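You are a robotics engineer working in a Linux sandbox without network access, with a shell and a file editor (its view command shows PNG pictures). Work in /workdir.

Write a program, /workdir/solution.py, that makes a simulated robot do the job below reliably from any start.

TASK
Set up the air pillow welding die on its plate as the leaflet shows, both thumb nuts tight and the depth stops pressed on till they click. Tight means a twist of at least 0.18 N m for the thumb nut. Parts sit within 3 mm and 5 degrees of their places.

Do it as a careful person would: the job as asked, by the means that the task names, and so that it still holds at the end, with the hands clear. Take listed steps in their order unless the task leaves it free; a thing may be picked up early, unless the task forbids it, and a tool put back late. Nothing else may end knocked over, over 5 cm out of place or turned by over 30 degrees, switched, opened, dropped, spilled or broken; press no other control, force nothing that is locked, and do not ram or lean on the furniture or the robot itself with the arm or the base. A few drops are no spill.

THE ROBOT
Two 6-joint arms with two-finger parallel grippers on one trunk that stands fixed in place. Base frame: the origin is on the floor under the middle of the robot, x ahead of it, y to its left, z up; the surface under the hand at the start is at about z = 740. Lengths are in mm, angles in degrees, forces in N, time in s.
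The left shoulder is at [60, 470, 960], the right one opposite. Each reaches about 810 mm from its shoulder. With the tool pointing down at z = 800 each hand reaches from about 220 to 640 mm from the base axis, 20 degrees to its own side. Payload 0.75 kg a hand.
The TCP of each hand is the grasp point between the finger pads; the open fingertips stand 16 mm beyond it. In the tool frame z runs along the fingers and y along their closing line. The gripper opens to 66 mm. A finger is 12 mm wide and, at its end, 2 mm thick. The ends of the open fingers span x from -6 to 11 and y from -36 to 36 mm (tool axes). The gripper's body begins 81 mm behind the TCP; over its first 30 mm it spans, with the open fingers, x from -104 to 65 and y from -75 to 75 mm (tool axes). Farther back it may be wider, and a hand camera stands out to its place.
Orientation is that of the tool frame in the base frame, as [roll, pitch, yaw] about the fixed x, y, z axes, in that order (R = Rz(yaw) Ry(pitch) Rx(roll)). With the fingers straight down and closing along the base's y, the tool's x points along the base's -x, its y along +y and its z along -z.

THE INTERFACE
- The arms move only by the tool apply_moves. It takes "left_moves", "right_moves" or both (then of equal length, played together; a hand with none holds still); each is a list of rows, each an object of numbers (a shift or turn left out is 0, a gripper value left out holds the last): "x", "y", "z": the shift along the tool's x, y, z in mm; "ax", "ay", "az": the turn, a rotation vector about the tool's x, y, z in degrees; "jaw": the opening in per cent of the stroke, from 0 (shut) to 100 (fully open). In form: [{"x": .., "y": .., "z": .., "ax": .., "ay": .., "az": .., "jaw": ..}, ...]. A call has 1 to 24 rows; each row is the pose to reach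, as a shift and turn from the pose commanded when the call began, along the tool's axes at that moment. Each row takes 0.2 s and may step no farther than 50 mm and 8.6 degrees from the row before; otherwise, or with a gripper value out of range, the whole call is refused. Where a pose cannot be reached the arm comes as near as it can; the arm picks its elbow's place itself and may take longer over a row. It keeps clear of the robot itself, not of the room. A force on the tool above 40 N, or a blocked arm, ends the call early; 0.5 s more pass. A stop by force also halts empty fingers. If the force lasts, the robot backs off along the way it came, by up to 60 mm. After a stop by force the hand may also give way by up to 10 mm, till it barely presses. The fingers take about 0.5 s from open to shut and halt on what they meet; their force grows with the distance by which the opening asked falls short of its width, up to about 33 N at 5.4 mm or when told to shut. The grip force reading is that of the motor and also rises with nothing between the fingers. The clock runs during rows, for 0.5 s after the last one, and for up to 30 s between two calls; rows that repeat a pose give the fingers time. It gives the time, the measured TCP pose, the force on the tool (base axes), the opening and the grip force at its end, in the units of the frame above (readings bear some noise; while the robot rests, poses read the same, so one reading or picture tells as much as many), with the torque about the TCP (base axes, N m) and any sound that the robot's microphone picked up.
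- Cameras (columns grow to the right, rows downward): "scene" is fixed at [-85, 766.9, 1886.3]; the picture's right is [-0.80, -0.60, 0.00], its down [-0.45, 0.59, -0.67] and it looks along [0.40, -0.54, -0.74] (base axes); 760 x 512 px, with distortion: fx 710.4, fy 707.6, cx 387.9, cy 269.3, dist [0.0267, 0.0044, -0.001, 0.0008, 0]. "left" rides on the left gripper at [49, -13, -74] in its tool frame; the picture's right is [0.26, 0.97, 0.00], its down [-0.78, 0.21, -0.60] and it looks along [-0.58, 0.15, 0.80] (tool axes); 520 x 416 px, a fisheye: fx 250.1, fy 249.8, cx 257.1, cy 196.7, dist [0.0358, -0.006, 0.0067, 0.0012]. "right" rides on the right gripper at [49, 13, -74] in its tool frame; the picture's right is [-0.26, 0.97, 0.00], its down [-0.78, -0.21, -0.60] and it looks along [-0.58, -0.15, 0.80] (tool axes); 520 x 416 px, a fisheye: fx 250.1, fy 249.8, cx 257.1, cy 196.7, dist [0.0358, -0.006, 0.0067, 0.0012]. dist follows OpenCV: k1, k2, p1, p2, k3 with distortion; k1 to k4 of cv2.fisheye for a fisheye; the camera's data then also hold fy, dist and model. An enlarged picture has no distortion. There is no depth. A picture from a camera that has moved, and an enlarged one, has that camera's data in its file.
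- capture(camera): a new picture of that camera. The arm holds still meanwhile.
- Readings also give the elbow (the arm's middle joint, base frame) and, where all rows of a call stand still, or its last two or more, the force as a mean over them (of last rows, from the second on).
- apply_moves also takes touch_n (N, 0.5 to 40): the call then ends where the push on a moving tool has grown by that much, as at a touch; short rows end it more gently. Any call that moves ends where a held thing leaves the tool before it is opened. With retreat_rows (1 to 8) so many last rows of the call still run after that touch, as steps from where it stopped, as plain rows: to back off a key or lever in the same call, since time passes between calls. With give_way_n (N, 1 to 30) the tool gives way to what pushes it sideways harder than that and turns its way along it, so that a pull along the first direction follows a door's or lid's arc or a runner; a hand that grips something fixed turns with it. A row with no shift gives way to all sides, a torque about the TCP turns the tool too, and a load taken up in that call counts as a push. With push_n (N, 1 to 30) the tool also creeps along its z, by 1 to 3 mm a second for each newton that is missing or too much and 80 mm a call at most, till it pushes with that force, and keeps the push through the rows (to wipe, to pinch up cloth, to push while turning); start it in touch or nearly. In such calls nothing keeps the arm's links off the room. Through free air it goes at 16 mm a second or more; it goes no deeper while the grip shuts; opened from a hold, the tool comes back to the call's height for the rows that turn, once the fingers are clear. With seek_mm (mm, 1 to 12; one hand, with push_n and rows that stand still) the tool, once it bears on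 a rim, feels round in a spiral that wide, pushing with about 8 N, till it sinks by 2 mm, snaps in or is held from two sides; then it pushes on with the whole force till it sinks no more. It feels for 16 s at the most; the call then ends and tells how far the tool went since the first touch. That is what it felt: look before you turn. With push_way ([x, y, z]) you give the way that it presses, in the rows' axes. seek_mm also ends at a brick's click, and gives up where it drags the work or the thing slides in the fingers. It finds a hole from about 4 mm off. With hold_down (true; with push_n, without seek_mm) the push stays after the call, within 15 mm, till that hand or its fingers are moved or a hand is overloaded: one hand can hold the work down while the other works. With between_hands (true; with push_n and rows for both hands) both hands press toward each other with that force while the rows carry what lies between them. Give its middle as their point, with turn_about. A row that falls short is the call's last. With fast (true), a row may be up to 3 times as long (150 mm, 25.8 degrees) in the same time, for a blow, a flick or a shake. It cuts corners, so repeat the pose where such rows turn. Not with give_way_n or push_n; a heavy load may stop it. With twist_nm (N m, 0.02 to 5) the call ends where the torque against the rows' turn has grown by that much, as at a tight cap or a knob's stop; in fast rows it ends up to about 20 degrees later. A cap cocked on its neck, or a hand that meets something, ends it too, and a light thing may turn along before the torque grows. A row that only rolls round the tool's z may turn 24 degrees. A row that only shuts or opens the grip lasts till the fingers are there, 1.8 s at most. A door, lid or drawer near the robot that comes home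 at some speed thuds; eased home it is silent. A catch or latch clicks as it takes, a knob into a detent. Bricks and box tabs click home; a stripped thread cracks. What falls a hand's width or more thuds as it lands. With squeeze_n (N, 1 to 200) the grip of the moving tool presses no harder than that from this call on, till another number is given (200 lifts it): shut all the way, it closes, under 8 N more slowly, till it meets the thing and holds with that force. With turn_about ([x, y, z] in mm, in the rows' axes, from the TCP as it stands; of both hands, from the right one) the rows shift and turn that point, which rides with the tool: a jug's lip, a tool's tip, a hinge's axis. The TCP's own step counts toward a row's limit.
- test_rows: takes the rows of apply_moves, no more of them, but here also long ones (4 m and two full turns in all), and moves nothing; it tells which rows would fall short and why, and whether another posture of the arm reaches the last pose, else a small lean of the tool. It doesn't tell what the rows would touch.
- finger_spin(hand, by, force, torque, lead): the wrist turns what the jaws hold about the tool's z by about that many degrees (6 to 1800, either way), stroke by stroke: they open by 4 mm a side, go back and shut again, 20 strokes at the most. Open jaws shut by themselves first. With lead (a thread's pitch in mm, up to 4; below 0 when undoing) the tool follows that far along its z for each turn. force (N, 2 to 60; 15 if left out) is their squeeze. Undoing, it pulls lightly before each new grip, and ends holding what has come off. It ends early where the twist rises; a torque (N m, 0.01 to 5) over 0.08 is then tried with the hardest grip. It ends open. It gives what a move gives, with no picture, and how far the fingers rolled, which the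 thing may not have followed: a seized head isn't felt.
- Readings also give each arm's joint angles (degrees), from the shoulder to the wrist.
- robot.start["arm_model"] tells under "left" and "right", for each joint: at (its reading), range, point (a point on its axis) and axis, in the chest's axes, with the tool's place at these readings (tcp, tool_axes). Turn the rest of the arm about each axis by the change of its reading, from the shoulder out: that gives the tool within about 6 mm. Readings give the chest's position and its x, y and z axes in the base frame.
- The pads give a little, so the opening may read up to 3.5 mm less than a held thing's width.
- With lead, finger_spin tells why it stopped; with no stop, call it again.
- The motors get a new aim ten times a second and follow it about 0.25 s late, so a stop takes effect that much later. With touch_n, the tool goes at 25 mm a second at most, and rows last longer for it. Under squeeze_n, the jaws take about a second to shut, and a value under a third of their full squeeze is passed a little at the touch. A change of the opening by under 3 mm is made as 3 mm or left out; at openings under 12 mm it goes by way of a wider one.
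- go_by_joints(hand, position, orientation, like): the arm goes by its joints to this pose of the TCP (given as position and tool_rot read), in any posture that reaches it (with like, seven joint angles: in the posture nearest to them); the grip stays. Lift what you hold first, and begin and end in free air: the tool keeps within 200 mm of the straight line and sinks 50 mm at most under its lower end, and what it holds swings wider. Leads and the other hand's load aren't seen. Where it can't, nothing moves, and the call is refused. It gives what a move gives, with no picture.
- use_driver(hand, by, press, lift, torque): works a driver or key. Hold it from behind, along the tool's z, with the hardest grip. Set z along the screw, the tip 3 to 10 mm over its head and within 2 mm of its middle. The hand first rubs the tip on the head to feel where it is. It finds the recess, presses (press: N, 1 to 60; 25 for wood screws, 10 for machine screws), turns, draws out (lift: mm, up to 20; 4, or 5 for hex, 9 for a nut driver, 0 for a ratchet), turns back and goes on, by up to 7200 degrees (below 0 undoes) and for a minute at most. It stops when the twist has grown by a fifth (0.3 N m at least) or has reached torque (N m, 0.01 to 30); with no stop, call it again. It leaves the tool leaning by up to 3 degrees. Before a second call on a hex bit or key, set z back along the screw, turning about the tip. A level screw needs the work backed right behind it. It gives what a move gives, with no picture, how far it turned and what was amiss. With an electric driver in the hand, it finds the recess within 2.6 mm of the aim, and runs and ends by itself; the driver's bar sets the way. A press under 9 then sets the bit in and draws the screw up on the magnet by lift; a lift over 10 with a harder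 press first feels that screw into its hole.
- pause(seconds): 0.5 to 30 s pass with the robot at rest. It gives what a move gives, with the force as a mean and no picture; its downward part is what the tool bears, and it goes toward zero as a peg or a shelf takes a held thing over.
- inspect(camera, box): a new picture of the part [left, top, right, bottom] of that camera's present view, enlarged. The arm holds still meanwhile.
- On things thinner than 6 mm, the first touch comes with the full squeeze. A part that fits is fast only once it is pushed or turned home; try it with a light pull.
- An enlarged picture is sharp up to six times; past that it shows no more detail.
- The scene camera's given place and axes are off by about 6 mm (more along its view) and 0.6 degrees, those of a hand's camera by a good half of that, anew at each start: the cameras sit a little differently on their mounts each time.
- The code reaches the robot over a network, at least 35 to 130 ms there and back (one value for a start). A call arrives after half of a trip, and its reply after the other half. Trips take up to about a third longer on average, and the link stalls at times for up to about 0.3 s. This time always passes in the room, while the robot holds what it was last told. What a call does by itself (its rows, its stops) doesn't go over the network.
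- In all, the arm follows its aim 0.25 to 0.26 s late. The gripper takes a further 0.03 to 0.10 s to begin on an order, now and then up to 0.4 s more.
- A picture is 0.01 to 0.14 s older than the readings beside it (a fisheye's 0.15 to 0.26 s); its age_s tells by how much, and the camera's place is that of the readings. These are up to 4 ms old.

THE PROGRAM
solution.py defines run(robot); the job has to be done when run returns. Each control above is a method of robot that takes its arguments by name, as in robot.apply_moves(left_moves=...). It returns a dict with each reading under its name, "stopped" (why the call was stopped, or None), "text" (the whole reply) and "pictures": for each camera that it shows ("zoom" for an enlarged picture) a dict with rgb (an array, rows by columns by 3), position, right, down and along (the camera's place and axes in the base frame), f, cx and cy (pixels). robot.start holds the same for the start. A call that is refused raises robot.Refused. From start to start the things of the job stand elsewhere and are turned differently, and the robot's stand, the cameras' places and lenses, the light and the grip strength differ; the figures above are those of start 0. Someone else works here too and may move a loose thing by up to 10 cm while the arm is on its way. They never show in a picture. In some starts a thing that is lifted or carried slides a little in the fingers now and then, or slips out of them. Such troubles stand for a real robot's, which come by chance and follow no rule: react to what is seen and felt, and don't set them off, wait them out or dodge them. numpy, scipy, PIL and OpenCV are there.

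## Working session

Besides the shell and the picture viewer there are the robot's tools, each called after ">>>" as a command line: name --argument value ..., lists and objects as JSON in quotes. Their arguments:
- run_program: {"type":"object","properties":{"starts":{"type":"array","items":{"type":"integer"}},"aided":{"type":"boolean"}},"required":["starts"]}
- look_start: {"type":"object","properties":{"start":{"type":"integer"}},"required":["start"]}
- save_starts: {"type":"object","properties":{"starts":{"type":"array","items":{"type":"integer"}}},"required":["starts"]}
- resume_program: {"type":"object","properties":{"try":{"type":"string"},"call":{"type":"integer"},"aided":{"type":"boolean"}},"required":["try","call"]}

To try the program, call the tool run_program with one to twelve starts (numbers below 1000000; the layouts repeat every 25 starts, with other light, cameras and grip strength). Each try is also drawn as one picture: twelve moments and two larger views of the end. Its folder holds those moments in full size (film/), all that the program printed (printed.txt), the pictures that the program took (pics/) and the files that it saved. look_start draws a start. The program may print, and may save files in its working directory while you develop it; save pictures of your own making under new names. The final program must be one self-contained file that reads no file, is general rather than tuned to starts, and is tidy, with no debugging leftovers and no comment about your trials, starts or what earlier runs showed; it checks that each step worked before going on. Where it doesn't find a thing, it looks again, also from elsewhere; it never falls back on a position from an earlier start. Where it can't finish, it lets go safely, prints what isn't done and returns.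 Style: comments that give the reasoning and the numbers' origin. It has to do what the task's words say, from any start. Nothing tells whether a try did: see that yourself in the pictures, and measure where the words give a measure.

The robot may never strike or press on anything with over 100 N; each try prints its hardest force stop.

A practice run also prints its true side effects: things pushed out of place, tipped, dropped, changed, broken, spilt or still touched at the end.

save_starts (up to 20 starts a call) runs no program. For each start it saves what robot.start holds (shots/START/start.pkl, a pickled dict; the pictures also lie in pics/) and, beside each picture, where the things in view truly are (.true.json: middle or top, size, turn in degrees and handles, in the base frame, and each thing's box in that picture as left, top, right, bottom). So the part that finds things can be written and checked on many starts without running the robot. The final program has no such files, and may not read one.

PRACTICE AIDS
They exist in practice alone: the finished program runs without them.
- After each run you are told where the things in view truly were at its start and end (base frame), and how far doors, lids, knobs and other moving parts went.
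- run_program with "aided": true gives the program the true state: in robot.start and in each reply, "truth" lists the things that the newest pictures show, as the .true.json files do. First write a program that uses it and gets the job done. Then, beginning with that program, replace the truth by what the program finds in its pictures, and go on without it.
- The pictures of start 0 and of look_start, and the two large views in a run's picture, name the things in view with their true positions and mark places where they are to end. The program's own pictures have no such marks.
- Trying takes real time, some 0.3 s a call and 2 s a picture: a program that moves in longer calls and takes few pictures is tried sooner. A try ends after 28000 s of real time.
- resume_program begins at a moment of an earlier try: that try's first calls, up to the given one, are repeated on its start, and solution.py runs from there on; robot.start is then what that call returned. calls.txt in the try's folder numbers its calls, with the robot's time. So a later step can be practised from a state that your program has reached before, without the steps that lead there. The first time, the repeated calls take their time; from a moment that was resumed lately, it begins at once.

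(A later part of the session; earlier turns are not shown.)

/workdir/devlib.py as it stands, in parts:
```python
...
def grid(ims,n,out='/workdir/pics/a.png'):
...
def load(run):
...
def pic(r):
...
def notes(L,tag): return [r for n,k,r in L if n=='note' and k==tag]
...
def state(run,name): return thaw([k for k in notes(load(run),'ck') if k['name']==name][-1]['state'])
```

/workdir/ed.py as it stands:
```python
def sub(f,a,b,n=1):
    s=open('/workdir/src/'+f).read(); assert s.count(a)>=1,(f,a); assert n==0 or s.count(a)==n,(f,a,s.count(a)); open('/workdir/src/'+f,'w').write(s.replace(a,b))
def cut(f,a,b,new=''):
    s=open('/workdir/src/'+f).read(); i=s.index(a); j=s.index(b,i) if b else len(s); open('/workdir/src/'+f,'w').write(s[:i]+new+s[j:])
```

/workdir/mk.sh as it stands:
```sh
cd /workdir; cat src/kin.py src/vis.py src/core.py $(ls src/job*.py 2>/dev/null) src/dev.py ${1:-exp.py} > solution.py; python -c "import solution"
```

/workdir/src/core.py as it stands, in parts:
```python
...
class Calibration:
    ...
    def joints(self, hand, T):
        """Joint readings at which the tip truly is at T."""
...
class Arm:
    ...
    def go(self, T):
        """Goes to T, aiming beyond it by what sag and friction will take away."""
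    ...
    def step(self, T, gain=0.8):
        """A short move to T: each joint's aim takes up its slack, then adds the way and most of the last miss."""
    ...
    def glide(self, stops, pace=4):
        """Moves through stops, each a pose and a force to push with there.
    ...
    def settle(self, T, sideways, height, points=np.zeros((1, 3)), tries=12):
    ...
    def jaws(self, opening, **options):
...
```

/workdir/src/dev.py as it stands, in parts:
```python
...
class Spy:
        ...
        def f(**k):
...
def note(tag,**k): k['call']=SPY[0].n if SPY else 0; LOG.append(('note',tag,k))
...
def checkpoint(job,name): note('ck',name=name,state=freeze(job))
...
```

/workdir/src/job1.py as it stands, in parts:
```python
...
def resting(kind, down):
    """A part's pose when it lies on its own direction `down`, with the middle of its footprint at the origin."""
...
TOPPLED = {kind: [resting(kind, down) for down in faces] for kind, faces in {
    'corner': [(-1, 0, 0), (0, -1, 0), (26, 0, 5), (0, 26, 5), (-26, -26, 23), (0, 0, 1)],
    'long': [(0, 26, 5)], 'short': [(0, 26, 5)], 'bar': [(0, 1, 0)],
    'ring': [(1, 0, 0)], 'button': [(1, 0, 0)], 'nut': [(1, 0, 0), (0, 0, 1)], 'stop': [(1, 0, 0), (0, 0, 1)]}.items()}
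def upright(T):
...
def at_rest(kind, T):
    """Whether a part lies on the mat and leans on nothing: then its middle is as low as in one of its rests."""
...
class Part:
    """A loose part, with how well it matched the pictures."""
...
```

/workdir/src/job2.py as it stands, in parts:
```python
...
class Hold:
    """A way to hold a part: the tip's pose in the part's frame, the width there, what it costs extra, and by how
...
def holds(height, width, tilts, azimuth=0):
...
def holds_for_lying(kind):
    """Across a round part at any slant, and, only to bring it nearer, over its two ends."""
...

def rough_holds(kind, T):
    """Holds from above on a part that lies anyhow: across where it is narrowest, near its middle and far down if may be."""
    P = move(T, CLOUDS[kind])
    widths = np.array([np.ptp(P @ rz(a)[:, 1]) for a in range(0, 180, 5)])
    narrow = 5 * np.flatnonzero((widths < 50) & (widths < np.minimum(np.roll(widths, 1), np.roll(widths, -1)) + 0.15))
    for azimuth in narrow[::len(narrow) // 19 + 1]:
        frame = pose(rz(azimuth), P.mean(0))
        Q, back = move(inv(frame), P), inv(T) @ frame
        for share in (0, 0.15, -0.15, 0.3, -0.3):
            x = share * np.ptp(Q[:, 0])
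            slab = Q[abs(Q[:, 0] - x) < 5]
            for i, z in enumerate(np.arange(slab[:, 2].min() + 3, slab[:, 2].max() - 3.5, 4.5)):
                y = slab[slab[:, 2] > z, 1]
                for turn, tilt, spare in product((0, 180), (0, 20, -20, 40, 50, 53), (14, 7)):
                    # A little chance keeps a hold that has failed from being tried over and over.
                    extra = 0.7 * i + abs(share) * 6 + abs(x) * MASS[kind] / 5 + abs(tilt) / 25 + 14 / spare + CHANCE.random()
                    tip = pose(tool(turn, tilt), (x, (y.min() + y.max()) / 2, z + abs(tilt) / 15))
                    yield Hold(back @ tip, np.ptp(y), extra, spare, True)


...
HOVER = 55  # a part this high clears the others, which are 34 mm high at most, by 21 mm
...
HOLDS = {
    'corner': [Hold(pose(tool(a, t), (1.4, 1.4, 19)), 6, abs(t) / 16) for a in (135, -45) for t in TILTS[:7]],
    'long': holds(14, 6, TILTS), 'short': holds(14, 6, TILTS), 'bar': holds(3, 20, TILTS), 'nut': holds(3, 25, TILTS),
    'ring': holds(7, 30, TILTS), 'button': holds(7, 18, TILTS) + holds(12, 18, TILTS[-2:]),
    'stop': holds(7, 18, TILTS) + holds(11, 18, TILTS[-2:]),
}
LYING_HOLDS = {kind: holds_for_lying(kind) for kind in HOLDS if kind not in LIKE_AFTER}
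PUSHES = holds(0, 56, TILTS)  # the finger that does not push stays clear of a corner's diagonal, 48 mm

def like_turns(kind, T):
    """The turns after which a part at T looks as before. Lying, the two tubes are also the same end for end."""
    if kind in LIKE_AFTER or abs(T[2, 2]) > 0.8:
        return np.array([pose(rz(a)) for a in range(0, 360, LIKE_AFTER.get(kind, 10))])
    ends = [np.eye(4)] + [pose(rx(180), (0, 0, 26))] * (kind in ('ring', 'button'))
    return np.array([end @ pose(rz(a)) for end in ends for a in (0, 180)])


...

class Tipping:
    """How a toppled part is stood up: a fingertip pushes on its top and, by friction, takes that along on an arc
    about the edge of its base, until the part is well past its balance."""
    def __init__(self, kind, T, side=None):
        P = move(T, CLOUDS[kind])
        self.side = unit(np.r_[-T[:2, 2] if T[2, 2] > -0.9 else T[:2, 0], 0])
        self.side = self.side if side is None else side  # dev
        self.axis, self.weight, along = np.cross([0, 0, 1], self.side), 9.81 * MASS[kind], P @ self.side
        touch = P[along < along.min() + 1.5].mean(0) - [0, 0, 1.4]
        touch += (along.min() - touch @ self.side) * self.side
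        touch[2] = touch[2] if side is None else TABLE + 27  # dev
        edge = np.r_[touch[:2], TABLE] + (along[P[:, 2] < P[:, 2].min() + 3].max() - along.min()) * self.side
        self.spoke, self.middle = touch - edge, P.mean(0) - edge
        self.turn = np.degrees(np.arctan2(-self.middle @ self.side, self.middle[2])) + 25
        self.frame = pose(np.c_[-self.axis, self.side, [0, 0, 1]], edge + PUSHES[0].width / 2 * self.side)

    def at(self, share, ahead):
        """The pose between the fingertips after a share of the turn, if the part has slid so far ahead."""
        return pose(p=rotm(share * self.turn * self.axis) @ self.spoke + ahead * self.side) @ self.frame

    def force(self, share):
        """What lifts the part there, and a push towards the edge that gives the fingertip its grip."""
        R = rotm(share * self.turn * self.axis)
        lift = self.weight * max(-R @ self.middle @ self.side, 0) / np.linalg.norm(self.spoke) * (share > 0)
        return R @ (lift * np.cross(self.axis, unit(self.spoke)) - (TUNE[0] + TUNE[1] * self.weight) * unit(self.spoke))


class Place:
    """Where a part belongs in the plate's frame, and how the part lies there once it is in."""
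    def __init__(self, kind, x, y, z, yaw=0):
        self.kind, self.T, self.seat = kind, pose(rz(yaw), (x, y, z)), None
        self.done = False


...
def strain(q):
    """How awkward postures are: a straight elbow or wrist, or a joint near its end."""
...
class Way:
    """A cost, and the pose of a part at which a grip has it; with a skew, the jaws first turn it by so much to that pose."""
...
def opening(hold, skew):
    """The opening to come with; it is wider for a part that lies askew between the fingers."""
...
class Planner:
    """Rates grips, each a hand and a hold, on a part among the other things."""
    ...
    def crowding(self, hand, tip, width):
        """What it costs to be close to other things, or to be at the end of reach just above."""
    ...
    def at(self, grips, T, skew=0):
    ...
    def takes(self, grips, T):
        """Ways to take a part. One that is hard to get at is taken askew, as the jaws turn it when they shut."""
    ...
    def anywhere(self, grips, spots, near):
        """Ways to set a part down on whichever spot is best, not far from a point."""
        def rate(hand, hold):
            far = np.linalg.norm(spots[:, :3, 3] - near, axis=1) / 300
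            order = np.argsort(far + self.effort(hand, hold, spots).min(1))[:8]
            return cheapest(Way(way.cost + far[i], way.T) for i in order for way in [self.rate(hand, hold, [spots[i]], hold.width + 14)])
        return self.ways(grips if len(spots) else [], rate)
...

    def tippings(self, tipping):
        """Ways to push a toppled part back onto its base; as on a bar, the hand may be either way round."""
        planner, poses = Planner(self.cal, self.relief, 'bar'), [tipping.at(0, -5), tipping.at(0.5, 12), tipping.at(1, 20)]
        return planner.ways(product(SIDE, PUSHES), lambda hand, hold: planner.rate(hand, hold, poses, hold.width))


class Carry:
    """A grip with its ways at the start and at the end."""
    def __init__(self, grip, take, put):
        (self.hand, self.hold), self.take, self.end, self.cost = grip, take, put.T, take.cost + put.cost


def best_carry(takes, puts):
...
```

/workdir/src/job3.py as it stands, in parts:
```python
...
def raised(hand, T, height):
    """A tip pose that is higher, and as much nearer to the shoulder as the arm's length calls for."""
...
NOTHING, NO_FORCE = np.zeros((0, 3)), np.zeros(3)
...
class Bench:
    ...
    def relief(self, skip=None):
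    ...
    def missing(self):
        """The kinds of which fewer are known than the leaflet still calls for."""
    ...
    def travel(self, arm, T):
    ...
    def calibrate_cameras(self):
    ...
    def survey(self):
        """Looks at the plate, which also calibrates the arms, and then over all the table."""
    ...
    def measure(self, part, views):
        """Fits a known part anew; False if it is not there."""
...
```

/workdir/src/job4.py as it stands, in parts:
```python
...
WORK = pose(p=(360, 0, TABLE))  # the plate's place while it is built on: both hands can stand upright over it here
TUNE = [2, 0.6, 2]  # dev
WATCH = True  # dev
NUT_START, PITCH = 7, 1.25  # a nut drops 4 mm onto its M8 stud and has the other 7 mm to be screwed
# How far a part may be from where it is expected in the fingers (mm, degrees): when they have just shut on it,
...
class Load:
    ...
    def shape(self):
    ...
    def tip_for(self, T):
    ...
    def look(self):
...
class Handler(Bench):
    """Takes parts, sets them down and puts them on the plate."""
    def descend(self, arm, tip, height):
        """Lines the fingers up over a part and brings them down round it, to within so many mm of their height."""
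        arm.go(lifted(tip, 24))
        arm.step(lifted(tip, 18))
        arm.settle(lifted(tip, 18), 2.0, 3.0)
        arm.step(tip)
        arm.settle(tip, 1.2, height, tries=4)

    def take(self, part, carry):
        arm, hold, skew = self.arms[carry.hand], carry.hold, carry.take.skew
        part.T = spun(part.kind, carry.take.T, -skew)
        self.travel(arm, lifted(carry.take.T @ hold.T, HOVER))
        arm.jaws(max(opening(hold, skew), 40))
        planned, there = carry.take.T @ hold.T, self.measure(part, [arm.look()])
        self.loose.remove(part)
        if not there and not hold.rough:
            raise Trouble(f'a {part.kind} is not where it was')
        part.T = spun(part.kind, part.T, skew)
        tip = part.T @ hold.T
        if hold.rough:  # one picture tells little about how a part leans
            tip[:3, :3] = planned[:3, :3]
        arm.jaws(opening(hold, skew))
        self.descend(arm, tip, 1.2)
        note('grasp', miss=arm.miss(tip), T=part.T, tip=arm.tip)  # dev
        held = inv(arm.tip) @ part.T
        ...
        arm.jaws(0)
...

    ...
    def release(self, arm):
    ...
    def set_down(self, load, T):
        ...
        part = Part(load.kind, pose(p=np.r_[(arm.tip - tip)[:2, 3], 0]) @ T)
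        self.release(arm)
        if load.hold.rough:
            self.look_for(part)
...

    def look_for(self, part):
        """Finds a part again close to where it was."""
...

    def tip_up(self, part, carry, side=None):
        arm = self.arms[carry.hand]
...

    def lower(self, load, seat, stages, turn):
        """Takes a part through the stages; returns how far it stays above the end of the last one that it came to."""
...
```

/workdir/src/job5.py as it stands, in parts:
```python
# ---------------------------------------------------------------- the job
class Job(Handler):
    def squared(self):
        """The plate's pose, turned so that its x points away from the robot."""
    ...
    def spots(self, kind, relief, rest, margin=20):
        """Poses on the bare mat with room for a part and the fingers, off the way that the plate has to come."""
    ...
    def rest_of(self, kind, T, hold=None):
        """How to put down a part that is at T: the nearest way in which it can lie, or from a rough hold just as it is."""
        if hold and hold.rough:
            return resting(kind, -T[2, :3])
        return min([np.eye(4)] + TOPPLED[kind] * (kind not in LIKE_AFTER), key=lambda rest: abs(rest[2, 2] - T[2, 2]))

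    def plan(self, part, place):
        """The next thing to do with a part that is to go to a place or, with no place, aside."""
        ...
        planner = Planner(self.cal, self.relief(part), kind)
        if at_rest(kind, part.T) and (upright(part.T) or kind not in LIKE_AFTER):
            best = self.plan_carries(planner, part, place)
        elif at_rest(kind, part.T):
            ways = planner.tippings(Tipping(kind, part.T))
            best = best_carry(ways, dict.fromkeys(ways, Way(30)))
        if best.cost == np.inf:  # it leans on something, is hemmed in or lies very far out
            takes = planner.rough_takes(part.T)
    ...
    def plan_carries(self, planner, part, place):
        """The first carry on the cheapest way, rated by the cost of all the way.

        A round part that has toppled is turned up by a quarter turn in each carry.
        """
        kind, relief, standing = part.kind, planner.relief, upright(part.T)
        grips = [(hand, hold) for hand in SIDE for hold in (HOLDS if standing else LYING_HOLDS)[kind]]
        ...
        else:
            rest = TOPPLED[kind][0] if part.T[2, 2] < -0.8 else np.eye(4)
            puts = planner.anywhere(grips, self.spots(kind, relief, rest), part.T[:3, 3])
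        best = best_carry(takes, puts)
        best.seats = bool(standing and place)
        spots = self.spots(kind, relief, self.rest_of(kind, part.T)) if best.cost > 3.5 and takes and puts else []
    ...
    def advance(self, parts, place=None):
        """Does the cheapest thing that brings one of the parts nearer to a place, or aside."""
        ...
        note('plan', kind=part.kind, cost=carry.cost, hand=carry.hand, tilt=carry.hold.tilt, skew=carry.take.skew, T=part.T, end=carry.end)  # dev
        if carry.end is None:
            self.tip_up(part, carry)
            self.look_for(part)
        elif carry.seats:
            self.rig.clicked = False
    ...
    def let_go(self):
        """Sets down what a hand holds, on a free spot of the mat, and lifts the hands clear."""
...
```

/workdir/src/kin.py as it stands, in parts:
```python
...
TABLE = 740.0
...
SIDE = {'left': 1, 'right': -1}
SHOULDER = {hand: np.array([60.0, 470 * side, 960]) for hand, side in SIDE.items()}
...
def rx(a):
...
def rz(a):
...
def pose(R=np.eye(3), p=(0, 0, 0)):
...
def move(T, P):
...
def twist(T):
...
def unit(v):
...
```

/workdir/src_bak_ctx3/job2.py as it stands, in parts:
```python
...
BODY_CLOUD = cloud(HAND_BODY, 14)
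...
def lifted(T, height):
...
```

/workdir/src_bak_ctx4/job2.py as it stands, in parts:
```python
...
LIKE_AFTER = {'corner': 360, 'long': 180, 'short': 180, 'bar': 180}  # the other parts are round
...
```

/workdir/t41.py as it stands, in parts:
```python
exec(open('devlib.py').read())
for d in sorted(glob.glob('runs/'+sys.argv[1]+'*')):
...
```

```bash
cd /workdir && python t41.py 036 && python - <<'EOF'
exec(open('devlib.py').read())
L=load('036_start8'); r=notes(L,'ridge')[0]; c=r['call']
ims=[]
for n,k,r in L:
    if n=='inspect' and c-17<r['n']<=c:
        im=np.ascontiguousarray(pic(r)['rgb'][:,:,::-1]); im=cv2.resize(im,None,fx=380/im.shape[0],fy=380/im.shape[0]); cv2.putText(im,str(r['n']),(5,20),0,.6,(0,255,255),2); ims.append(im)
grid(ims,4)
EOF
```

```text
start8 137 short  r r374 rad0.7 t0 [3, 1.0, 2] d 6 8 6 3 2 0 -2 -4 z 1 2 -1 -1 -2 -2 -4 -4 slid25 mv15 
start8 184 short  r r383 rad0.7 t0 [2, 0.6, 4] d 3 5 4 3 0 0 -2 -4 z 0 1 0 -1 -1 -2 -3 -3 slid25 mv10 
start8 233 short  r r390 rad0.7 t0 [1, 0.4, 3] d 0 3 3 1 1 -2 -2 -3 z -1 1 1 -1 -2 -3 -3 -3 slid20 mv5 
start8 327 long  l r491 rad0.5 t0 [2, 0.6, 2] d 7 14 13 11 7 4 -3 -5 z 1 3 -1 -3 -3 -5 -5 -6 slid25 mv23 
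start8 370 long  l r500 rad0.6 t0 [3, 1.0, 2] d 18 23 19 16 12 5 0 -7 z 1 1 -2 -3 -4 -7 -9 -11 slid25 mv41 
start8 415 long  l r515 rad0.6 t0 [2, 0.6, 4] d 9 14 13 11 6 2 -3 -4 z 0 2 1 -1 -4 -5 -6 -7 slid25 mv24 
```

View /workdir/pics/a.png

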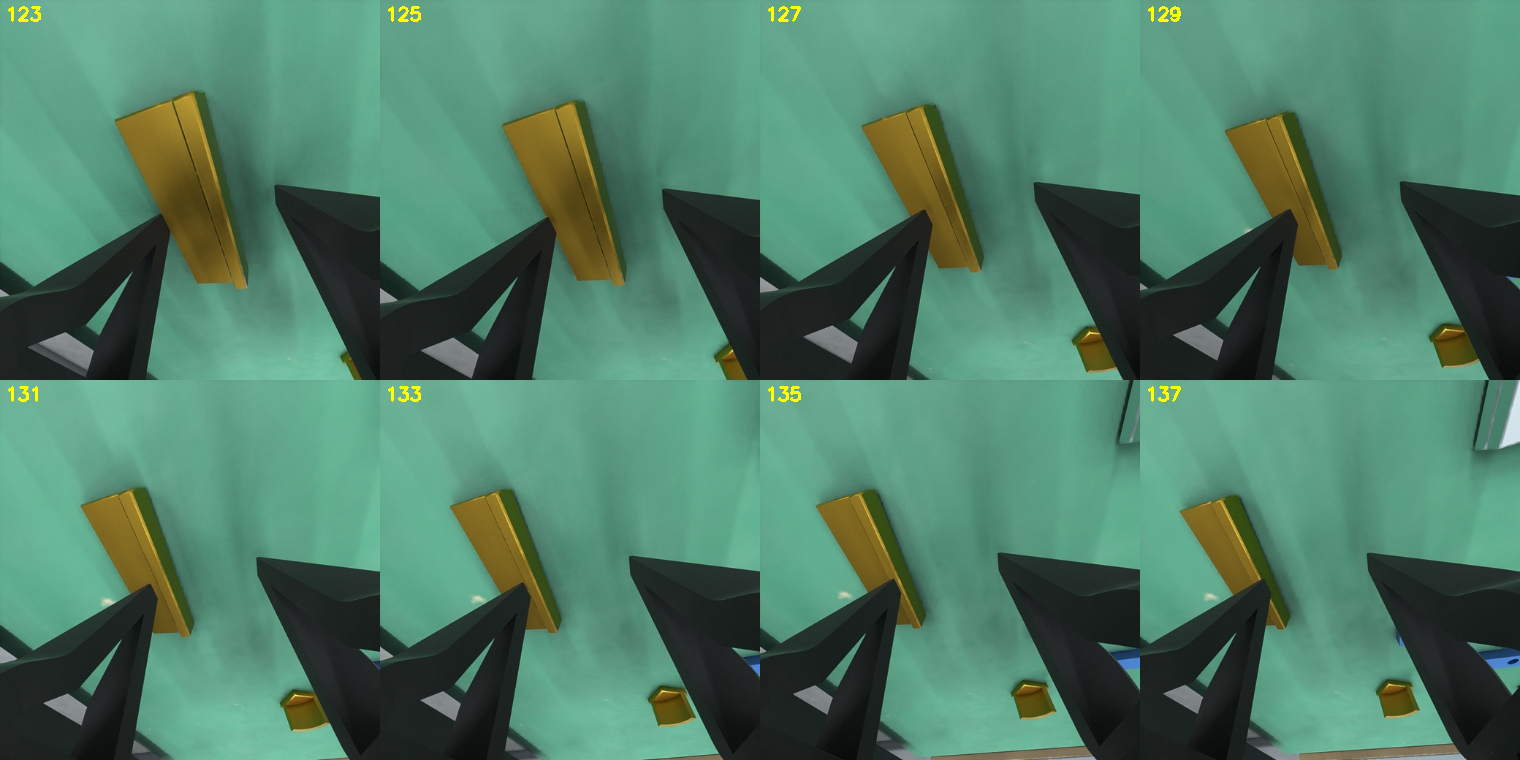

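```bash
cd /workdir && cat > /tmp/e2.py <<'EOF'
import sys; sys.path.insert(0,'/workdir')
from ed import *
cut('job2.py',"LYING_HOLDS = {kind",'\n\n\ndef like_turns',"LYING_HOLDS = {kind: flange_holds(kind) if kind in FLANGES else holds_for_lying(kind) for kind in HOLDS}")
sub('job2.py','''def rough_holds(kind, T):''','''# Where the fingertips find room on each edge of a part's base: the way that they point, and their x and y.
FLANGES = {'corner': [(180, 10, 8), (-90, 8, 10), (0, -10, -7), (90, -7, -10), (225, 9, 9)],
           'long': [(90, 0, -2)], 'short': [(90, 0, -2)], 'bar': [(90, 0, -4)]}


def flange_holds(kind):
    """By the two faces of the base, on the edge that is uppermost when the part has toppled."""
    thickness = 10 if kind == 'bar' else 8
    return [Hold(pose(rz(way - 90) @ rx(90), (x, y, thickness / 2)) @ hold.T, thickness, spare=10, rough=True)
            for way, x, y in FLANGES[kind] for turn in (0, 180) for hold in holds(0, 0, (0, 20, -20, 40, 50), turn)]


def rough_holds(kind, T):''')
cut('job2.py','\n    def tippings(self, tipping):','\n\nclass Carry','')
cut('job2.py','class Tipping:','class Place:','')
cut('job4.py','    def tip_up(self, part','    def lower(','''    def press_upright(self, load):
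        """Lets go of a part that leans on the edge of its base, with the hand's body just clear of the table.

        A rule is then still 14 degrees short of its balance. So the jaws are loosened first, and the upper
        fingertip presses its base on down.
        """
        arm, tip = load.arm, load.arm.tip
        back, arm.load = -tip[:3, 2], None
        way = np.r_[TUNE[2] * unit(back[:2]), -1]
        force = (TUNE[0] + TUNE[1] * 9.81 * load.mass) * way
        trace = []  # dev
        def mark():  # dev
            trace.append([(arm.tip - tip)[:2, 3] @ unit(back[:2]), arm.tip[2, 3] - TABLE, arm.width])  # dev
            WATCH and arm.look(arm.tip[:3, 3], 90)  # dev
        mark()  # dev
        arm.glide([(tip, force)])
        mark()  # dev
        arm.jaws(load.hold.width + TUNE[3])
        mark()  # dev
        arm.glide([(pose(p=np.r_[4 * unit(back[:2]), -3]) @ tip, force)])
        mark()  # dev
        arm.glide([(arm.tip, NO_FORCE)])
        arm.jaws(load.hold.width + 10)
        mark()  # dev
        tip = pose(p=16 * back) @ arm.tip
        arm.step(tip)
        mark()  # dev
        arm.go(raised(arm.hand, tip, HOVER))
        note('ridge', trace=np.array(trace), kind=load.kind, tip=tip, hand=arm.hand, tune=list(TUNE))  # dev

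''')
sub('job4.py','''        self.release(arm)
        if load.hold.rough:''','''        if abs(tip[2, 1]) > 0.6:
            self.press_upright(load)
        else:
            self.release(arm)
        if load.hold.rough:''')
sub('job4.py',"TUNE = [2, 0.6, 2]","TUNE = [4, 2, 0.3, 4]")
sub('job5.py','''        if hold and hold.rough:
            return resting(kind, -T[2, :3])
        return min([np.eye(4)] + TOPPLED[kind] * (kind not in LIKE_AFTER), key=lambda rest: abs(rest[2, 2] - T[2, 2]))
''','''        if hold and hold.rough or kind in FLANGES and not upright(T):
            return resting(kind, -T[2, :3])
        return min([np.eye(4)] + TOPPLED[kind], key=lambda rest: abs(rest[2, 2] - T[2, 2]))

    def righted(self, kind, T):
        """How to put down a part that is at T, so that it stands up or gets nearer to that.

        A round part is turned up by a quarter turn in each carry. Any other is leant on the edge of its base.
        """
        if upright(T):
            return np.eye(4)
        if kind in FLANGES:
            return resting(kind, np.r_[-unit(T[2, :2]), -np.tan(np.radians(LEAN))])
        return TOPPLED[kind][0] if T[2, 2] < -0.8 else np.eye(4)
''')
sub('job5.py','''        if at_rest(kind, part.T) and (upright(part.T) or kind not in LIKE_AFTER):
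            best = self.plan_carries(planner, part, place)
        elif at_rest(kind, part.T):
            ways = planner.tippings(Tipping(kind, part.T))
            best = best_carry(ways, dict.fromkeys(ways, Way(30)))
''','''        if at_rest(kind, part.T):
            best = self.plan_carries(planner, part, place)
''')
sub('job5.py','''        """The first carry on the cheapest way, rated by the cost of all the way.

        A round part that has toppled is turned up by a quarter turn in each carry.
        """
''','''        """The first carry on the cheapest way, rated by the cost of all the way."""
''')
sub('job5.py','''        else:
            rest = TOPPLED[kind][0] if part.T[2, 2] < -0.8 else np.eye(4)
            puts = planner.anywhere(grips, self.spots(kind, relief, rest), part.T[:3, 3])
''','''        else:
            puts = planner.anywhere(grips, self.spots(kind, relief, self.righted(kind, part.T)), part.T[:3, 3])
''')
sub('job5.py','''        if carry.end is None:
            self.tip_up(part, carry)
            self.look_for(part)
        elif carry.seats:''','''        if carry.seats:''')
sub('job5.py','''class Job(Handler):
''','''LEAN = 48  # degrees by which the hand can lean sideways with its fingertips on the mat


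class Job(Handler):
''')
sub('job2.py',"[spots[i]], hold.width + 14)]","[spots[i]], opening(hold, 0))]")
EOF
python /tmp/e2.py && cat > expA.py <<'EOF'
SETS=[(4,2,.3,4),(3,1,.3,4),(4,2,0,4),(4,2,.3,6)]
KINDS=['short','long','short','long']
def exp(robot):
    job=Job(robot); job.calibrate_cameras(); job.survey(); job.home=WORK; Job.at_work=lambda s:True; checkpoint(job,'survey')
    seed=int(abs(robot.start['left_position'][0])*10)+int(abs(robot.start['right_position'][1])*10); rng=np.random.default_rng(seed); n=-1
    for kind in KINDS:
        try:
            parts=[p for p in job.loose if p.kind==kind and upright(p.T)]
            if not parts: continue
            part=min(parts,key=lambda p:p.T[0,3]); rel=job.relief(part); pl=Planner(job.cal,rel,kind)
            grips=[(h,hold) for h in SIDE for hold in HOLDS[kind]]; sp=job.spots(kind,rel,np.eye(4),60); sp=sp[sp[:,0,3]>330]; sp=sp[rng.permutation(len(sp))]; tk=pl.takes(grips,part.T)
            for i in range(len(sp)):
                c=best_carry(tk,pl.at(grips,sp[i]))
                if c.cost<5: break
            else: continue
            job.set_down(job.take(part,c),c.end); part=job.loose[-1]; arm=job.arms[c.hand]; arm.jaws(50); job.measure(part,[arm.look()])
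            a=rng.choice([90,-90]); d=part.T[:3,:3]@rz(a)[:,0]; d=unit(d*[1,1,0])
            tip=arm.tip; tip[:3,3]=part.T[:3,3]+[0,0,29]
            arm.jaws(0); arm.go(lifted(pose(p=-27*d)@tip,25)); arm.go(pose(p=-27*d)@tip); arm.glide([(pose(p=30*d+[0,0,3])@tip,2*d)],8); arm.go(lifted(arm.tip,50))
            job.loose.remove(part); part=Part(kind,pose(p=20*d)@part.T)
            job.look_for(part); out=[]; checkpoint(job,kind)
            for i in range(4):
                if kind in job.missing(): out.append('lost'); job.survey()
                bad=[p for p in job.loose if not(upright(p.T) and at_rest(p.kind,p.T))]
                if not bad: out.append('UP' if kind not in job.missing() else 'LOST'); break
                p=bad[0]; out.append(f'{p.T[2,:3].round(1)}'.replace(' ','').replace('0.','.'))
                if i==3: job.loose.remove(p); job.places.remove([q for q in job.places if q.kind==p.kind][0]); break
                n+=1; TUNE[:]=SETS[n%4]; out.append('#'+str(n%4))
                try: job.advance([p])
                except Trouble as t: out.append(str(t)); job.let_go(); job.survey()
            print(kind,*out)
        except Trouble as t: print(kind,'T',t); job.let_go(); job.survey()
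EOF
cat > t41.py <<'EOF'
exec(open('devlib.py').read())
for d in sorted(glob.glob('runs/'+sys.argv[1]+'*')):
    L=load(d.split('/')[1]); N=[(k,r) for n,k,r in L if n=='note' and k in('ridge','close')]
    for i,(k,r) in enumerate(N):
        if k=='ridge' and i+1<len(N):
            T=r['tip']; side=-unit(T[:2,2]); rad=unit(T[:2,3]-SHOULDER[r['hand']][:2]); T1=N[i+1][1].get('T')
            if T1 is None: continue
            t=r['trace']; f=lambda v:' '.join('%d'%round(x) for x in v)
            print(d[9:],r['call'],r['kind'][:5],r['hand'][0],'r%.0f rad%.1f'%(np.linalg.norm(T[:2,3]-SHOULDER[r['hand']][:2]),side@rad),r['tune'],'out',f(t[:,0]),'z',f(t[:,1]),'w',f(t[:,2]),'UP' if T1[2,2]>.9 else '')
EOF
sh mk.sh expA.py && python - <<'EOF'
exec(open('devlib.py').read())
for name in ('short','long'):
    job=state('036_start8',name); Job.at_work=lambda s:True
    p=[p for p in job.loose if not upright(p.T)][-1]
    t=time.time(); c=job.plan(p,None); print(name,time.time()-t,c.cost,c.hand,c.hold.tilt,twist(p.T),twist(c.end),(c.end@c.hold.T)[2])
    for kind in ('corner','bar'):
      for rest in TOPPLED[kind]:
        q=Part(kind,pose(rz(30),(360,250,TABLE))@rest); t=time.time(); c=job.plan(q,None); print(kind,'%.1f'%(time.time()-t),c.cost,c.hand,q.T[2,:3],c.end[2,:3],(c.end@c.hold.T)[2])
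    break
EOF
```

```text
short 0.4237356185913086 34.91748892120987 right 63 [ 319.02 -200.63  750.05  -77.24  -77.17   63.74] [ 346.82 -213.17  744.53  -20.27  -48.97  127.56] [ -0.     0.74  -0.67 748.84]
corner 0.6 33.53216924345887 left [1. 0. 0.] [0.67 0.   0.74] [  0.    -0.74  -0.67 760.3 ]
corner 0.4 33.441258559357045 left [0. 1. 0.] [0.   0.67 0.74] [ -0.    -0.74  -0.67 760.3 ]
corner 0.6 33.87588072628834 left [-0.98  0.   -0.19] [-0.67  0.    0.74] [ -0.    -0.74  -0.67 760.3 ]
corner 0.6 33.862604211595354 left [ 0.   -0.98 -0.19] [ 0.   -0.67  0.74] [ -0.    -0.74  -0.67 760.3 ]
corner 0.6 35.66174283961092 left [ 0.6   0.6  -0.53] [0.47 0.47 0.74] [  0.    -0.74  -0.67 766.54]
corner 0.8 63.109135632470505 left [ 0.  0. -1.] [ 0.  0. -1.] [ -0.   0.  -1. 743.]
bar 0.4 33.59363288544904 left [ 0. -1.  0.] [ 0.   -0.67  0.74] [ -0.    -0.74  -0.67 752.88]
```

>>> run_program --starts '[8,1]'

```text
start 8: the program ran to its end; ended at 520 s after 460 calls; force stops 1, the hardest at 43 N; side effects: none; picture: runs/037_start8/film.png
truly, at the start (base frame, mm): die plate middle [555.0, 0.0, 759.0], turned -90.0 degrees; corner rule middle [422.0, 366.0, 757.0], turned -111.0 degrees; corner rule middle [510.0, 342.0, 757.0], turned 2.0 degrees; corner rule middle [416.0, -407.0, 757.0], turned -119.0 degrees; corner rule middle [594.0, -441.0, 757.0], turned 59.0 degrees; long rule middle [554.0, 225.0, 757.0], turned 6.0 degrees; short rule middle [402.0, -224.0, 757.0], turned -22.0 degrees; clamp bar middle [491.0, -297.0, 745.0], turned -89.0 degrees; long rule middle [488.0, 285.0, 757.0], turned -1.0 degrees; short rule middle [666.0, -216.0, 757.0], turned 26.0 degrees; clamp bar middle [531.0, -364.0, 745.0], turned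 -92.0 degrees; valve ring middle [580.0, 389.0, 753.0], turned -82.0 degrees; quilting button middle [546.0, 433.0, 753.0], turned -71.0 degrees; quilting button middle [726.0, 226.0, 753.0], turned -109.0 degrees; quilting button middle [629.0, -315.0, 753.0], turned -85.0 degrees; thumb nut middle [729.0, 300.0, 747.0], turned -108.0 degrees
truly, at the end (base frame, mm): die plate middle [555.0, 0.0, 759.0], turned -90.0 degrees; corner rule middle [422.0, 366.0, 757.0], turned -111.0 degrees; corner rule middle [510.0, 342.0, 757.0], turned 2.0 degrees; corner rule middle [416.0, -407.0, 757.0], turned -119.0 degrees; corner rule middle [594.0, -441.0, 757.0], turned 59.0 degrees; long rule middle [554.0, 225.0, 757.0], turned 6.0 degrees; short rule middle [340.0, -218.0, 757.0], turned 135.0 degrees; clamp bar middle [491.0, -297.0, 745.0], turned -89.0 degrees; long rule middle [328.0, 456.0, 757.0], turned -90.0 degrees; short rule middle [666.0, -216.0, 757.0], turned 26.0 degrees; clamp bar middle [531.0, -364.0, 745.0], turned -92.0 degrees; valve ring middle [580.0, 389.0, 753.0], turned -82.0 degrees; quilting button middle [546.0, 433.0, 753.0], turned -71.0 degrees; quilting button middle [726.0, 226.0, 753.0], turned -109.0 degrees; quilting button middle [629.0, -315.0, 753.0], turned -85.0 degrees; thumb nut middle [729.0, 300.0, 747.0], turned -108.0 degrees
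short [-.-1.-.2] #0 UP
long [.-1.-.2] #1 UP
short [-.-1.-.2] #2 UP
long [-.-1.-.2] #3 UP

start 1: the program ran to its end; ended at 959 s after 787 calls; force stops 1, the hardest at 40 N; side effects: none; picture: runs/037_start1/film.png
truly, at the start (base frame, mm): die plate middle [555.0, 0.0, 759.0], turned -90.0 degrees; corner rule middle [383.0, 369.0, 757.0], turned -58.0 degrees; corner rule middle [537.0, 356.0, 757.0], turned 14.0 degrees; corner rule middle [446.0, -384.0, 757.0], turned -87.0 degrees; corner rule middle [543.0, -428.0, 757.0], turned 66.0 degrees; long rule middle [571.0, 236.0, 757.0], turned -3.0 degrees; short rule middle [424.0, -213.0, 757.0], turned 1.0 degrees; clamp bar middle [450.0, -274.0, 745.0], turned -69.0 degrees; long rule middle [503.0, 298.0, 757.0], turned -1.0 degrees; short rule middle [612.0, -227.0, 757.0], turned 6.0 degrees; clamp bar middle [525.0, -335.0, 745.0], turned -90.0 degrees; valve ring middle [557.0, 446.0, 753.0], turned -114.0 degrees; quilting button middle [474.0, 426.0, 753.0], turned -88.0 degrees; quilting button middle [695.0, 145.0, 753.0], turned -86.0 degrees; quilting button middle [618.0, -289.0, 753.0], turned -123.0 degrees; thumb nut middle [682.0, 340.0, 747.0], turned -123.0 degrees
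truly, at the end (base frame, mm): die plate middle [555.0, 0.0, 759.0], turned -90.0 degrees; corner rule middle [383.0, 369.0, 757.0], turned -58.0 degrees; corner rule middle [537.0, 356.0, 757.0], turned 14.0 degrees; corner rule middle [446.0, -384.0, 757.0], turned -87.0 degrees; corner rule middle [543.0, -428.0, 757.0], turned 66.0 degrees; long rule middle [571.0, 236.0, 757.0], turned -3.0 degrees; short rule middle [305.0, -156.0, 757.0], turned -45.0 degrees; clamp bar middle [450.0, -274.0, 745.0], turned -69.0 degrees; long rule middle [323.0, 170.0, 757.0], turned 44.0 degrees; short rule middle [612.0, -227.0, 757.0], turned 6.0 degrees; clamp bar middle [525.0, -335.0, 745.0], turned -90.0 degrees; valve ring middle [557.0, 446.0, 753.0], turned -114.0 degrees; quilting button middle [474.0, 426.0, 753.0], turned -88.0 degrees; quilting button middle [695.0, 145.0, 753.0], turned -86.0 degrees; quilting button middle [618.0, -289.0, 753.0], turned -123.0 degrees; thumb nut middle [682.0, 340.0, 747.0], turned -123.0 degrees
short [.-1.-.2] #0 [-.-1.-.2] #1 [.-1.-.2] #2 UP
long [-.-1.-.2] #3 a long has slipped out of the fingers [.-1.-.2] #0 UP
short [-.-1.-.2] #1 UP
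long [.-1.-.2] #2 [.-1.-.2] #3 a long has slipped out of the fingers [.-1.-.2] #0 UP
```

```bash
cd /workdir && python t41.py 037; python ln.py 037_start1 grasp,shut,trouble,plan | grep -v REFUSED | cut -c1-210; python ln.py 037_start8 grasp,shut | grep -v REFUSED | cut -c1-200
```

```text
start1 142 short r r339 rad1.0 [4, 2, 0.3, 4] out 0 5 5 9 12 -1 z 14 11 12 12 17 28 w 7 7 12 13 18 18 
start1 196 short r r326 rad1.0 [3, 1, 0.3, 4] out 0 0 1 6 6 -1 z 10 10 8 7 9 20 w 7 7 13 13 18 18 
start1 252 short r r305 rad1.0 [4, 2, 0, 4] out 0 0 0 4 6 -1 z 10 10 9 8 10 21 w 7 7 13 13 18 18 UP
start1 441 long l r417 rad1.0 [4, 2, 0.3, 4] out 0 0 2 8 9 0 z 10 10 8 6 9 21 w 7 7 14 11 18 18 UP
start1 539 short r r418 rad1.0 [3, 1, 0.3, 4] out 0 0 0 6 6 -1 z 10 10 8 7 9 20 w 7 7 13 13 18 18 UP
start1 632 long l r413 rad1.0 [4, 2, 0, 4] out 0 0 -1 2 4 -3 z 10 10 11 9 13 19 w 7 7 14 14 18 18 
start1 769 long l r420 rad1.0 [4, 2, 0.3, 4] out 0 0 2 8 9 0 z 10 10 8 6 9 20 w 7 7 14 11 18 18 UP
start8 136 short r r417 rad1.0 [4, 2, 0.3, 4] out 0 0 1 6 7 0 z 10 10 8 7 9 21 w 7 7 13 13 18 18 UP
start8 238 long l r307 rad1.0 [3, 1, 0.3, 4] out 0 0 2 8 7 -1 z 10 9 8 6 9 20 w 8 8 13 12 18 18 UP
start8 341 short r r403 rad1.0 [4, 2, 0, 4] out 0 0 -1 6 7 -1 z 9 9 8 6 8 20 w 7 7 13 12 18 18 UP
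start8 442 long l r287 rad1.0 [4, 2, 0.3, 6] out 0 0 2 5 6 -1 z 9 9 7 6 8 19 w 8 8 15 14 17 18 UP
69 grasp miss=(0.61 -0.40) T=[ 425.4 -210.1 739.6 -0.1 -0.  1.8] tip=[ 425.9 -210.4 753.2 -2.7 179.7 0.1]
70 shut width=5.50 held=[ 0.6 -0. 13.6 -0.1 -179.8 -0.2] tip=[ 425.9 -210.4 752.9 -2.5 179.7 -0. ]
106 plan kind=short cost=34.80 hand=right tilt=63 skew=0 T=[ 373.9 -465.3 748.4 -95.1 39.3 -32.5] end=[ 369.7 -460. 744.5 -32.8 -32.9 85.6]
123 grasp miss=(1.45 2.14) T=[ 374. -466. 748.5 -95.2 39.1 -32.3] tip=[ 378.4 -462.5 751.8 -67. -162.2 15.3]
124 apply_moves STOPPED stopped in row 1 (right hand): the force on the tool passed its limit at 40 N (the readings are from after the stop); the commanded pose is now the measured one
124 shut width=7.30 held=[ 0.7 -4. 4.3 0.5 127. 127.5] tip=[ 378.8 -463.7 752.2 -67. -162.2 15.3]
160 plan kind=short cost=35.76 hand=right tilt=63 skew=0 T=[ 382.5 -459.6 749.6 -77.9 -76.2 63. ] end=[ 369.7 -460. 744.6 -32.9 -32.8 85.6]
177 grasp miss=(1.08 1.39) T=[ 383.1 -459. 749.4 -77.7 -76.5 63.3] tip=[ 379.7 -458.5 752. -120.4 122.9 -11.7]
178 shut width=7.30 held=[ 0.5 -4. 3.2 0.4 127. 127.2] tip=[ 381.4 -458.6 752. -119.9 122.7 -11.9]
214 plan kind=short cost=36.14 hand=right tilt=-63 skew=0 T=[ 352.3 -461.1 749.4 -77.4 -77. 63.6] end=[ 349.7 -460. 744.5 -32.8 -32.9 85.6]
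233 grasp miss=(2.34 1.57) T=[ 351.2 -461. 749.3 -77.5 -76.9 63.4] tip=[ 349.2 -461.1 752.1 121.6 121. 12.2]
234 shut width=7.30 held=[ 0.1 4. 3.1 90.5 0. 0.3] tip=[ 350.1 -460.9 752.1 121.6 120.9 12.3]
282 grasp miss=(0.83 -0.74) T=[501.5 302.7 739.5 0.2 0. -1.1] tip=[ 500.8 302.2 752.7 -1.4 -179.8 -0.1]
283 shut width=5.80 held=[ -0.7 0. 13.3 -0.3 179.8 -0.3] tip=[ 500.8 302.3 752.6 -1.4 -179.8 -0.1]
319 plan kind=long cost=35.11 hand=left tilt=-63 skew=0 T=[343.5 81.7 749.5 -77.1 -77.3 64.1] end=[306.8 153.2 744.6 -39.8 -16.4 42.9]
338 grasp miss=(0.55 1.65) T=[342.9 80.6 749.2 -77.3 -77.1 63.9] tip=[338.7 80. 752. 121.1 122. 11.3]
339 shut width=7.40 held=[ 0.5 4. 3.6 90. 0.4 0.3] tip=[339.4 79.9 752. 121.2 121.7 11.3]
340 apply_moves STOPPED stopped in row 6 (left hand): the held thing left the tool; the commanded pose is now the measured one
412 plan kind=long cost=35.12 hand=left tilt=-63 skew=0 T=[347.7 81.2 750.2 -76.9 -77.6 64.1] end=[326.8 173.2 744.5 -39.8 -16.5 42.9]
421 grasp miss=(0.65 0.81) T=[347.4 80.6 749.8 -77.1 -77.4 63.9] tip=[343.7 80.8 751.8 121. 122.1 11.9]
422 shut width=7.40 held=[-0.2 4. 2.7 90.2 0.1 0.3] tip=[343.6 80.7 751.9 121. 122.1 11.9]
469 grasp miss=(0.88 -0.96) T=[ 348.4 -459.6 739.9 0.1 -0.1 -90.1] tip=[ 347.6 -459.1 753. -127.2 -127.2 -0.2]
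470 shut width=5.50 held=[ -0.5 0. 13. -0.1 179.8 -0.1] tip=[ 347.3 -459.7 752.7 127.4 127.1 -0.4]
507 plan kind=short cost=35.14 hand=right tilt=-63 skew=0 T=[358.8 -21.1 749.3 -77.1 77.3 -63.9] end=[ 306.8 -153.2 744.5 -20.3 -49. 127.6]
520 grasp miss=(0.79 1.14) T=[359.2 -21.1 749. -77.1 77.5 -64. ] tip=[ 364.2 -21.2 751.3 121.4 -121.9 -11.5]
521 shut width=7.30 held=[-0. 4. 3.3 89.9 0.1 0.1] tip=[ 362.6 -20.9 751.7 121.2 -121.6 -11.5]
567 grasp miss=(0.63 -0.44) T=[323.5 177.7 739.8 0.3 0.2 44.6] tip=[ 323.1 178.1 753.4 68.3 -166.2 -0.9]
568 shut width=5.80 held=[ -0. -0.1 13.6 -0.1 180. 0.4] tip=[ 323.4 178. 753.3 68.7 -166.2 -0.8]
604 plan kind=long cost=35.00 hand=left tilt=-63 skew=0 T=[341.4 121. 750.3 -76.8 -77.5 64. ] end=[326.8 173.2 744.7 -39.7 -16.6 42.9]
613 grasp miss=(0.55 0.41) T=[341.2 120.4 749.9 -77. -77.4 63.9] tip=[337. 121. 751.6 121.4 122.5 12.1]
614 shut width=7.40 held=[-0.6 4. 2.4 89.9 -0.2 0.6] tip=[337.5 120.3 751.6 121.4 122.2 12. ]
626 apply_moves STOPPED stopped in row 6 (left hand): the held thing left the tool; the commanded pose is now the measured one
650 plan kind=long cost=34.86 hand=left tilt=63 skew=0 T=[327.8 172.5 750.3 -94.9 -39.7 32.8] end=[326.8 173.2 744.5 -39.8 -16.5 42.9]
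659 grasp miss=(0.81 1.14) T=[329.1 174.1 749.3 -95. -39.7 32.8] tip=[326.7 177.6 751.6 -67.8 161.1 -15.3]
660 shut width=7.40 held=[ 0.8 -4.  3.1 -0.1 -127.1 -126.9] tip=[326.8 177.1 751.7 -67.4 161.4 -15.6]
661 apply_moves STOPPED stopped in row 6 (left hand): the held thing left the tool; the commanded pose is now the measured one
733 plan kind=long cost=34.84 hand=left tilt=63 skew=0 T=[331. 170. 748.9 -94.9 -40. 33. ] end=[326.8 173.2 744.5 -39.8 -16.5 42.9]
750 grasp miss=(2.83 1.96) T=[333.2 172.6 747.9 -94.9 -40.1 33. ] tip=[332.2 173.7 751.1 -67.8 161.1 -16.2]
751 shut width=7.40 held=[ 0. -4. 3.4 0.1 127.9 126.6] tip=[332.4 173.4 751.3 -68.3 160.8 -15.9]
71 grasp miss=(1.09 0.10) T=[ 404. -223.2 740. -0.1 -0. -20.9] tip=[ 404.9 -222.7 754.1 32.8 176.8 0.2]
72 shut width=5.40 held=[ 0.8 -0.1 14.1 -0.1 -179.8 -0.3] tip=[ 405. -222.6 754. 32.8 176.7 0.3]
117 grasp miss=(0.91 0.66) T=[ 317.8 -180.7 749.7 -77.3 -77.3 63.7] tip=[ 313.1 -181.5 751.6 -121.3 121.8 -11.9]
118 shut width=7.30 held=[ -0.9 -4. 2.7 0.1 127.1 127.1] tip=[ 314.5 -180.7 752. -121.2 121.6 -11.8]
164 grasp miss=(0.54 0.15) T=[487.8 286.1 738.9 0. -0. -0.8] tip=[488.3 285.9 753. 1.4 179.9 0.1]
165 shut width=5.80 held=[ 0.5 -0. 14.2 -0.2 -179.9 -0.1] tip=[488.5 286.6 752.9 0.6 180. -0.4]
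218 grasp miss=(0.69 1.33) T=[372.4 466.1 748.7 -46.2 111.6 -92.2] tip=[ 375.6 463.7 751.2 67.1 -161.7 -15.4]
219 shut width=7.50 held=[ 0.6 4. 3.2 89.9 0.1 0.1] tip=[ 376.7 463.3 751.3 67.1 -162.1 -15.3]
268 grasp miss=(0.76 -0.61) T=[ 321.3 -175.4 739.4 -0.2 0.1 -45.2] tip=[ 320.7 -175.7 752.8 -69.1 -166.1 0.6]
269 shut width=5.40 held=[ -0.2 0. 13.4 -0. 180. -0.3] tip=[ 321.6 -175.2 752.9 -69.1 -166.2 0.2]
322 grasp miss=(0.72 1.45) T=[ 358.2 -201.6 748.5 -77. 77.6 -64.1] tip=[ 363.1 -201.2 751.2 121.1 -122.2 -11.7]
323 shut width=7.30 held=[ 0.5 4. 3.5 90. -0. -0.2] tip=[ 362.7 -200.9 751.2 121.1 -122.2 -11.9]
369 grasp miss=(0.33 -0.97) T=[343.5 481.5 738.9 0.7 0.6 90.3] tip=[ 343.5 481.2 752. 127.2 -126.2 -1.1]
370 shut width=5.80 held=[ -0.3 -0.1 13. -0.2 179.9 0.3] tip=[ 344. 481.2 751.8 127.2 -126.3 -1. ]
420 go_by_joints STOPPED stopped (left hand): the force on the tool passed its limit at 43 N (the readings are from after the stop); the commanded pose is now the measured one
423 grasp miss=(0.88 2.64) T=[326.9 454.2 747.9 -95. -39.9 33. ] tip=[324.5 456.6 751.7 -67.9 161.3 -16.1]
424 shut width=7.50 held=[ 0.1 -4.  4.4 0.2 -127.7 -126.9] tip=[326.1 456.3 751.8 -67.7 161. -15.6]
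```

```bash
cd /workdir && cat > /tmp/e3.py <<'EOF'
import sys; sys.path.insert(0,'/workdir')
from ed import *
cut('job4.py','        arm, tip = load.arm, load.arm.tip\n        back, arm.load','    def lower(','''        arm, tip = load.arm, load.arm.tip
        out, up, arm.load = unit(-tip[:3, 2] * [1, 1, 0]), np.array([0, 0, 1]), None
        force = (4 + 2 * 9.81 * load.mass) * (0.3 * out - up)  # more sideways force would slide the part over the mat
        arm.glide([(tip, force)])
        arm.jaws(load.hold.width + 4.5)
        arm.glide([(pose(p=4 * out - 3 * up) @ tip, force)])
        note('ridge', trace=np.array([[(arm.tip - tip)[:3, 3] @ out, arm.tip[2, 3] - TABLE, arm.width]]), kind=load.kind, tip=tip, hand=arm.hand, tune=[])  # dev
        tip = pose(p=18 * out + 4 * up) @ arm.tip
        arm.glide([(tip, NO_FORCE), (raised(arm.hand, pose(p=12 * out) @ tip, 40), NO_FORCE)], 8)

''')
cut('job4.py',"TUNE = [","NUT_START","")
cut('job4.py',"    def descend(","    def take(","")
sub('job4.py','''        self.descend(arm, tip, 1.2)
''','''        arm.go(lifted(tip, 24))
        arm.step(lifted(tip, 18))
        arm.settle(lifted(tip, 18), 2.0, 3.0)
        arm.step(tip)
        arm.settle(tip, 1.2, 1.2, tries=1 if hold.rough else 4)  # in a rough hold the fingertips may stand on something
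''')
sub('job2.py',"'long': [(90, 0, -2)], 'short': [(90, 0, -2)], 'bar': [(90, 0, -4)]","'long': [(90, 0, -1.5)], 'short': [(90, 0, -1.5)], 'bar': [(90, 0, -4)]")
EOF
python /tmp/e3.py && cat > expA.py <<'EOF'
KINDS=['short','long','corner','bar']*3
def exp(robot):
    job=Job(robot); job.calibrate_cameras(); job.survey(); job.home=WORK; Job.at_work=lambda s:True; checkpoint(job,'survey')
    seed=int(abs(robot.start['left_position'][0])*10)+int(abs(robot.start['right_position'][1])*10); rng=np.random.default_rng(seed); n=-1
    for kind in KINDS:
        try:
            parts=[p for p in job.loose if p.kind==kind and upright(p.T)]
            if not parts: continue
            part=min(parts,key=lambda p:p.T[0,3]); rel=job.relief(part); pl=Planner(job.cal,rel,kind)
            grips=[(h,hold) for h in SIDE for hold in HOLDS[kind]]; sp=job.spots(kind,rel,np.eye(4),60); sp=sp[sp[:,0,3]>330]; sp=sp[rng.permutation(len(sp))]; tk=pl.takes(grips,part.T)
            if kind in('corner','bar'):   # take it, lean it as far as the hand can and let go
                for i in range(len(sp)):
                    a=rng.uniform(0,360) if kind=='corner' else rng.choice([90,-90]); T=sp[i]@resting(kind,rz(a)@[1,0,-np.tan(np.radians(28 if kind=='corner' else 20))])
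                    T=lifted(T,25); c=best_carry(tk,{g:Way(cost,T) for g in tk for cost in [strain(job.cal.joints(g[0],T@g[1].T))] if cost<3 and (T@g[1].T)[2,2]<-.3 and move(T@g[1].T,BODY_CLOUD)[:,2].min()>760 and pl.crowding(g[0],T@g[1].T,30)<3})
                    if c.cost<8: break
                else: print(kind,'no way'); continue
                load=job.take(part,c); arm=load.arm; job.travel(arm,lifted(load.tip_for(T),30)); arm.glide([(load.tip_for(T),NO_FORCE)],15); arm.load=None; arm.jaws(50); arm.go(raised(arm.hand,arm.tip,40)); part=Part(kind,T)
            else:
                for i in range(len(sp)):
                    c=best_carry(tk,pl.at(grips,sp[i]))
                    if c.cost<5: break
                else: continue
                job.set_down(job.take(part,c),c.end); part=job.loose[-1]; arm=job.arms[c.hand]; arm.jaws(50); job.measure(part,[arm.look()])
                a=rng.choice([90,-90]); d=part.T[:3,:3]@rz(a)[:,0]; d=unit(d*[1,1,0])
                tip=arm.tip; tip[:3,3]=part.T[:3,3]+[0,0,29]
                arm.jaws(0); arm.go(lifted(pose(p=-27*d)@tip,25)); arm.go(pose(p=-27*d)@tip); arm.glide([(pose(p=30*d+[0,0,3])@tip,2*d)],8); arm.go(lifted(arm.tip,50))
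                job.loose.remove(part); part=Part(kind,pose(p=20*d)@part.T)
            job.look_for(part); out=[]; checkpoint(job,kind)
            for i in range(4):
                if kind in job.missing(): out.append('lost'); job.survey()
                bad=[p for p in job.loose if not(upright(p.T) and at_rest(p.kind,p.T))]
                if not bad: out.append('UP' if kind not in job.missing() else 'LOST'); break
                p=bad[0]; out.append(f'{p.T[2,:3].round(1)}'.replace(' ','').replace('0.','.'))
                if i==3: job.loose.remove(p); job.places.remove([q for q in job.places if q.kind==p.kind][0]); break
                try: job.advance([p])
                except Trouble as t: out.append(str(t)); job.let_go(); job.survey()
            print(kind,*out)
        except Trouble as t: print(kind,'T',t); job.let_go(); job.survey()
EOF
sh mk.sh expA.py
```

```text
(no output)
```

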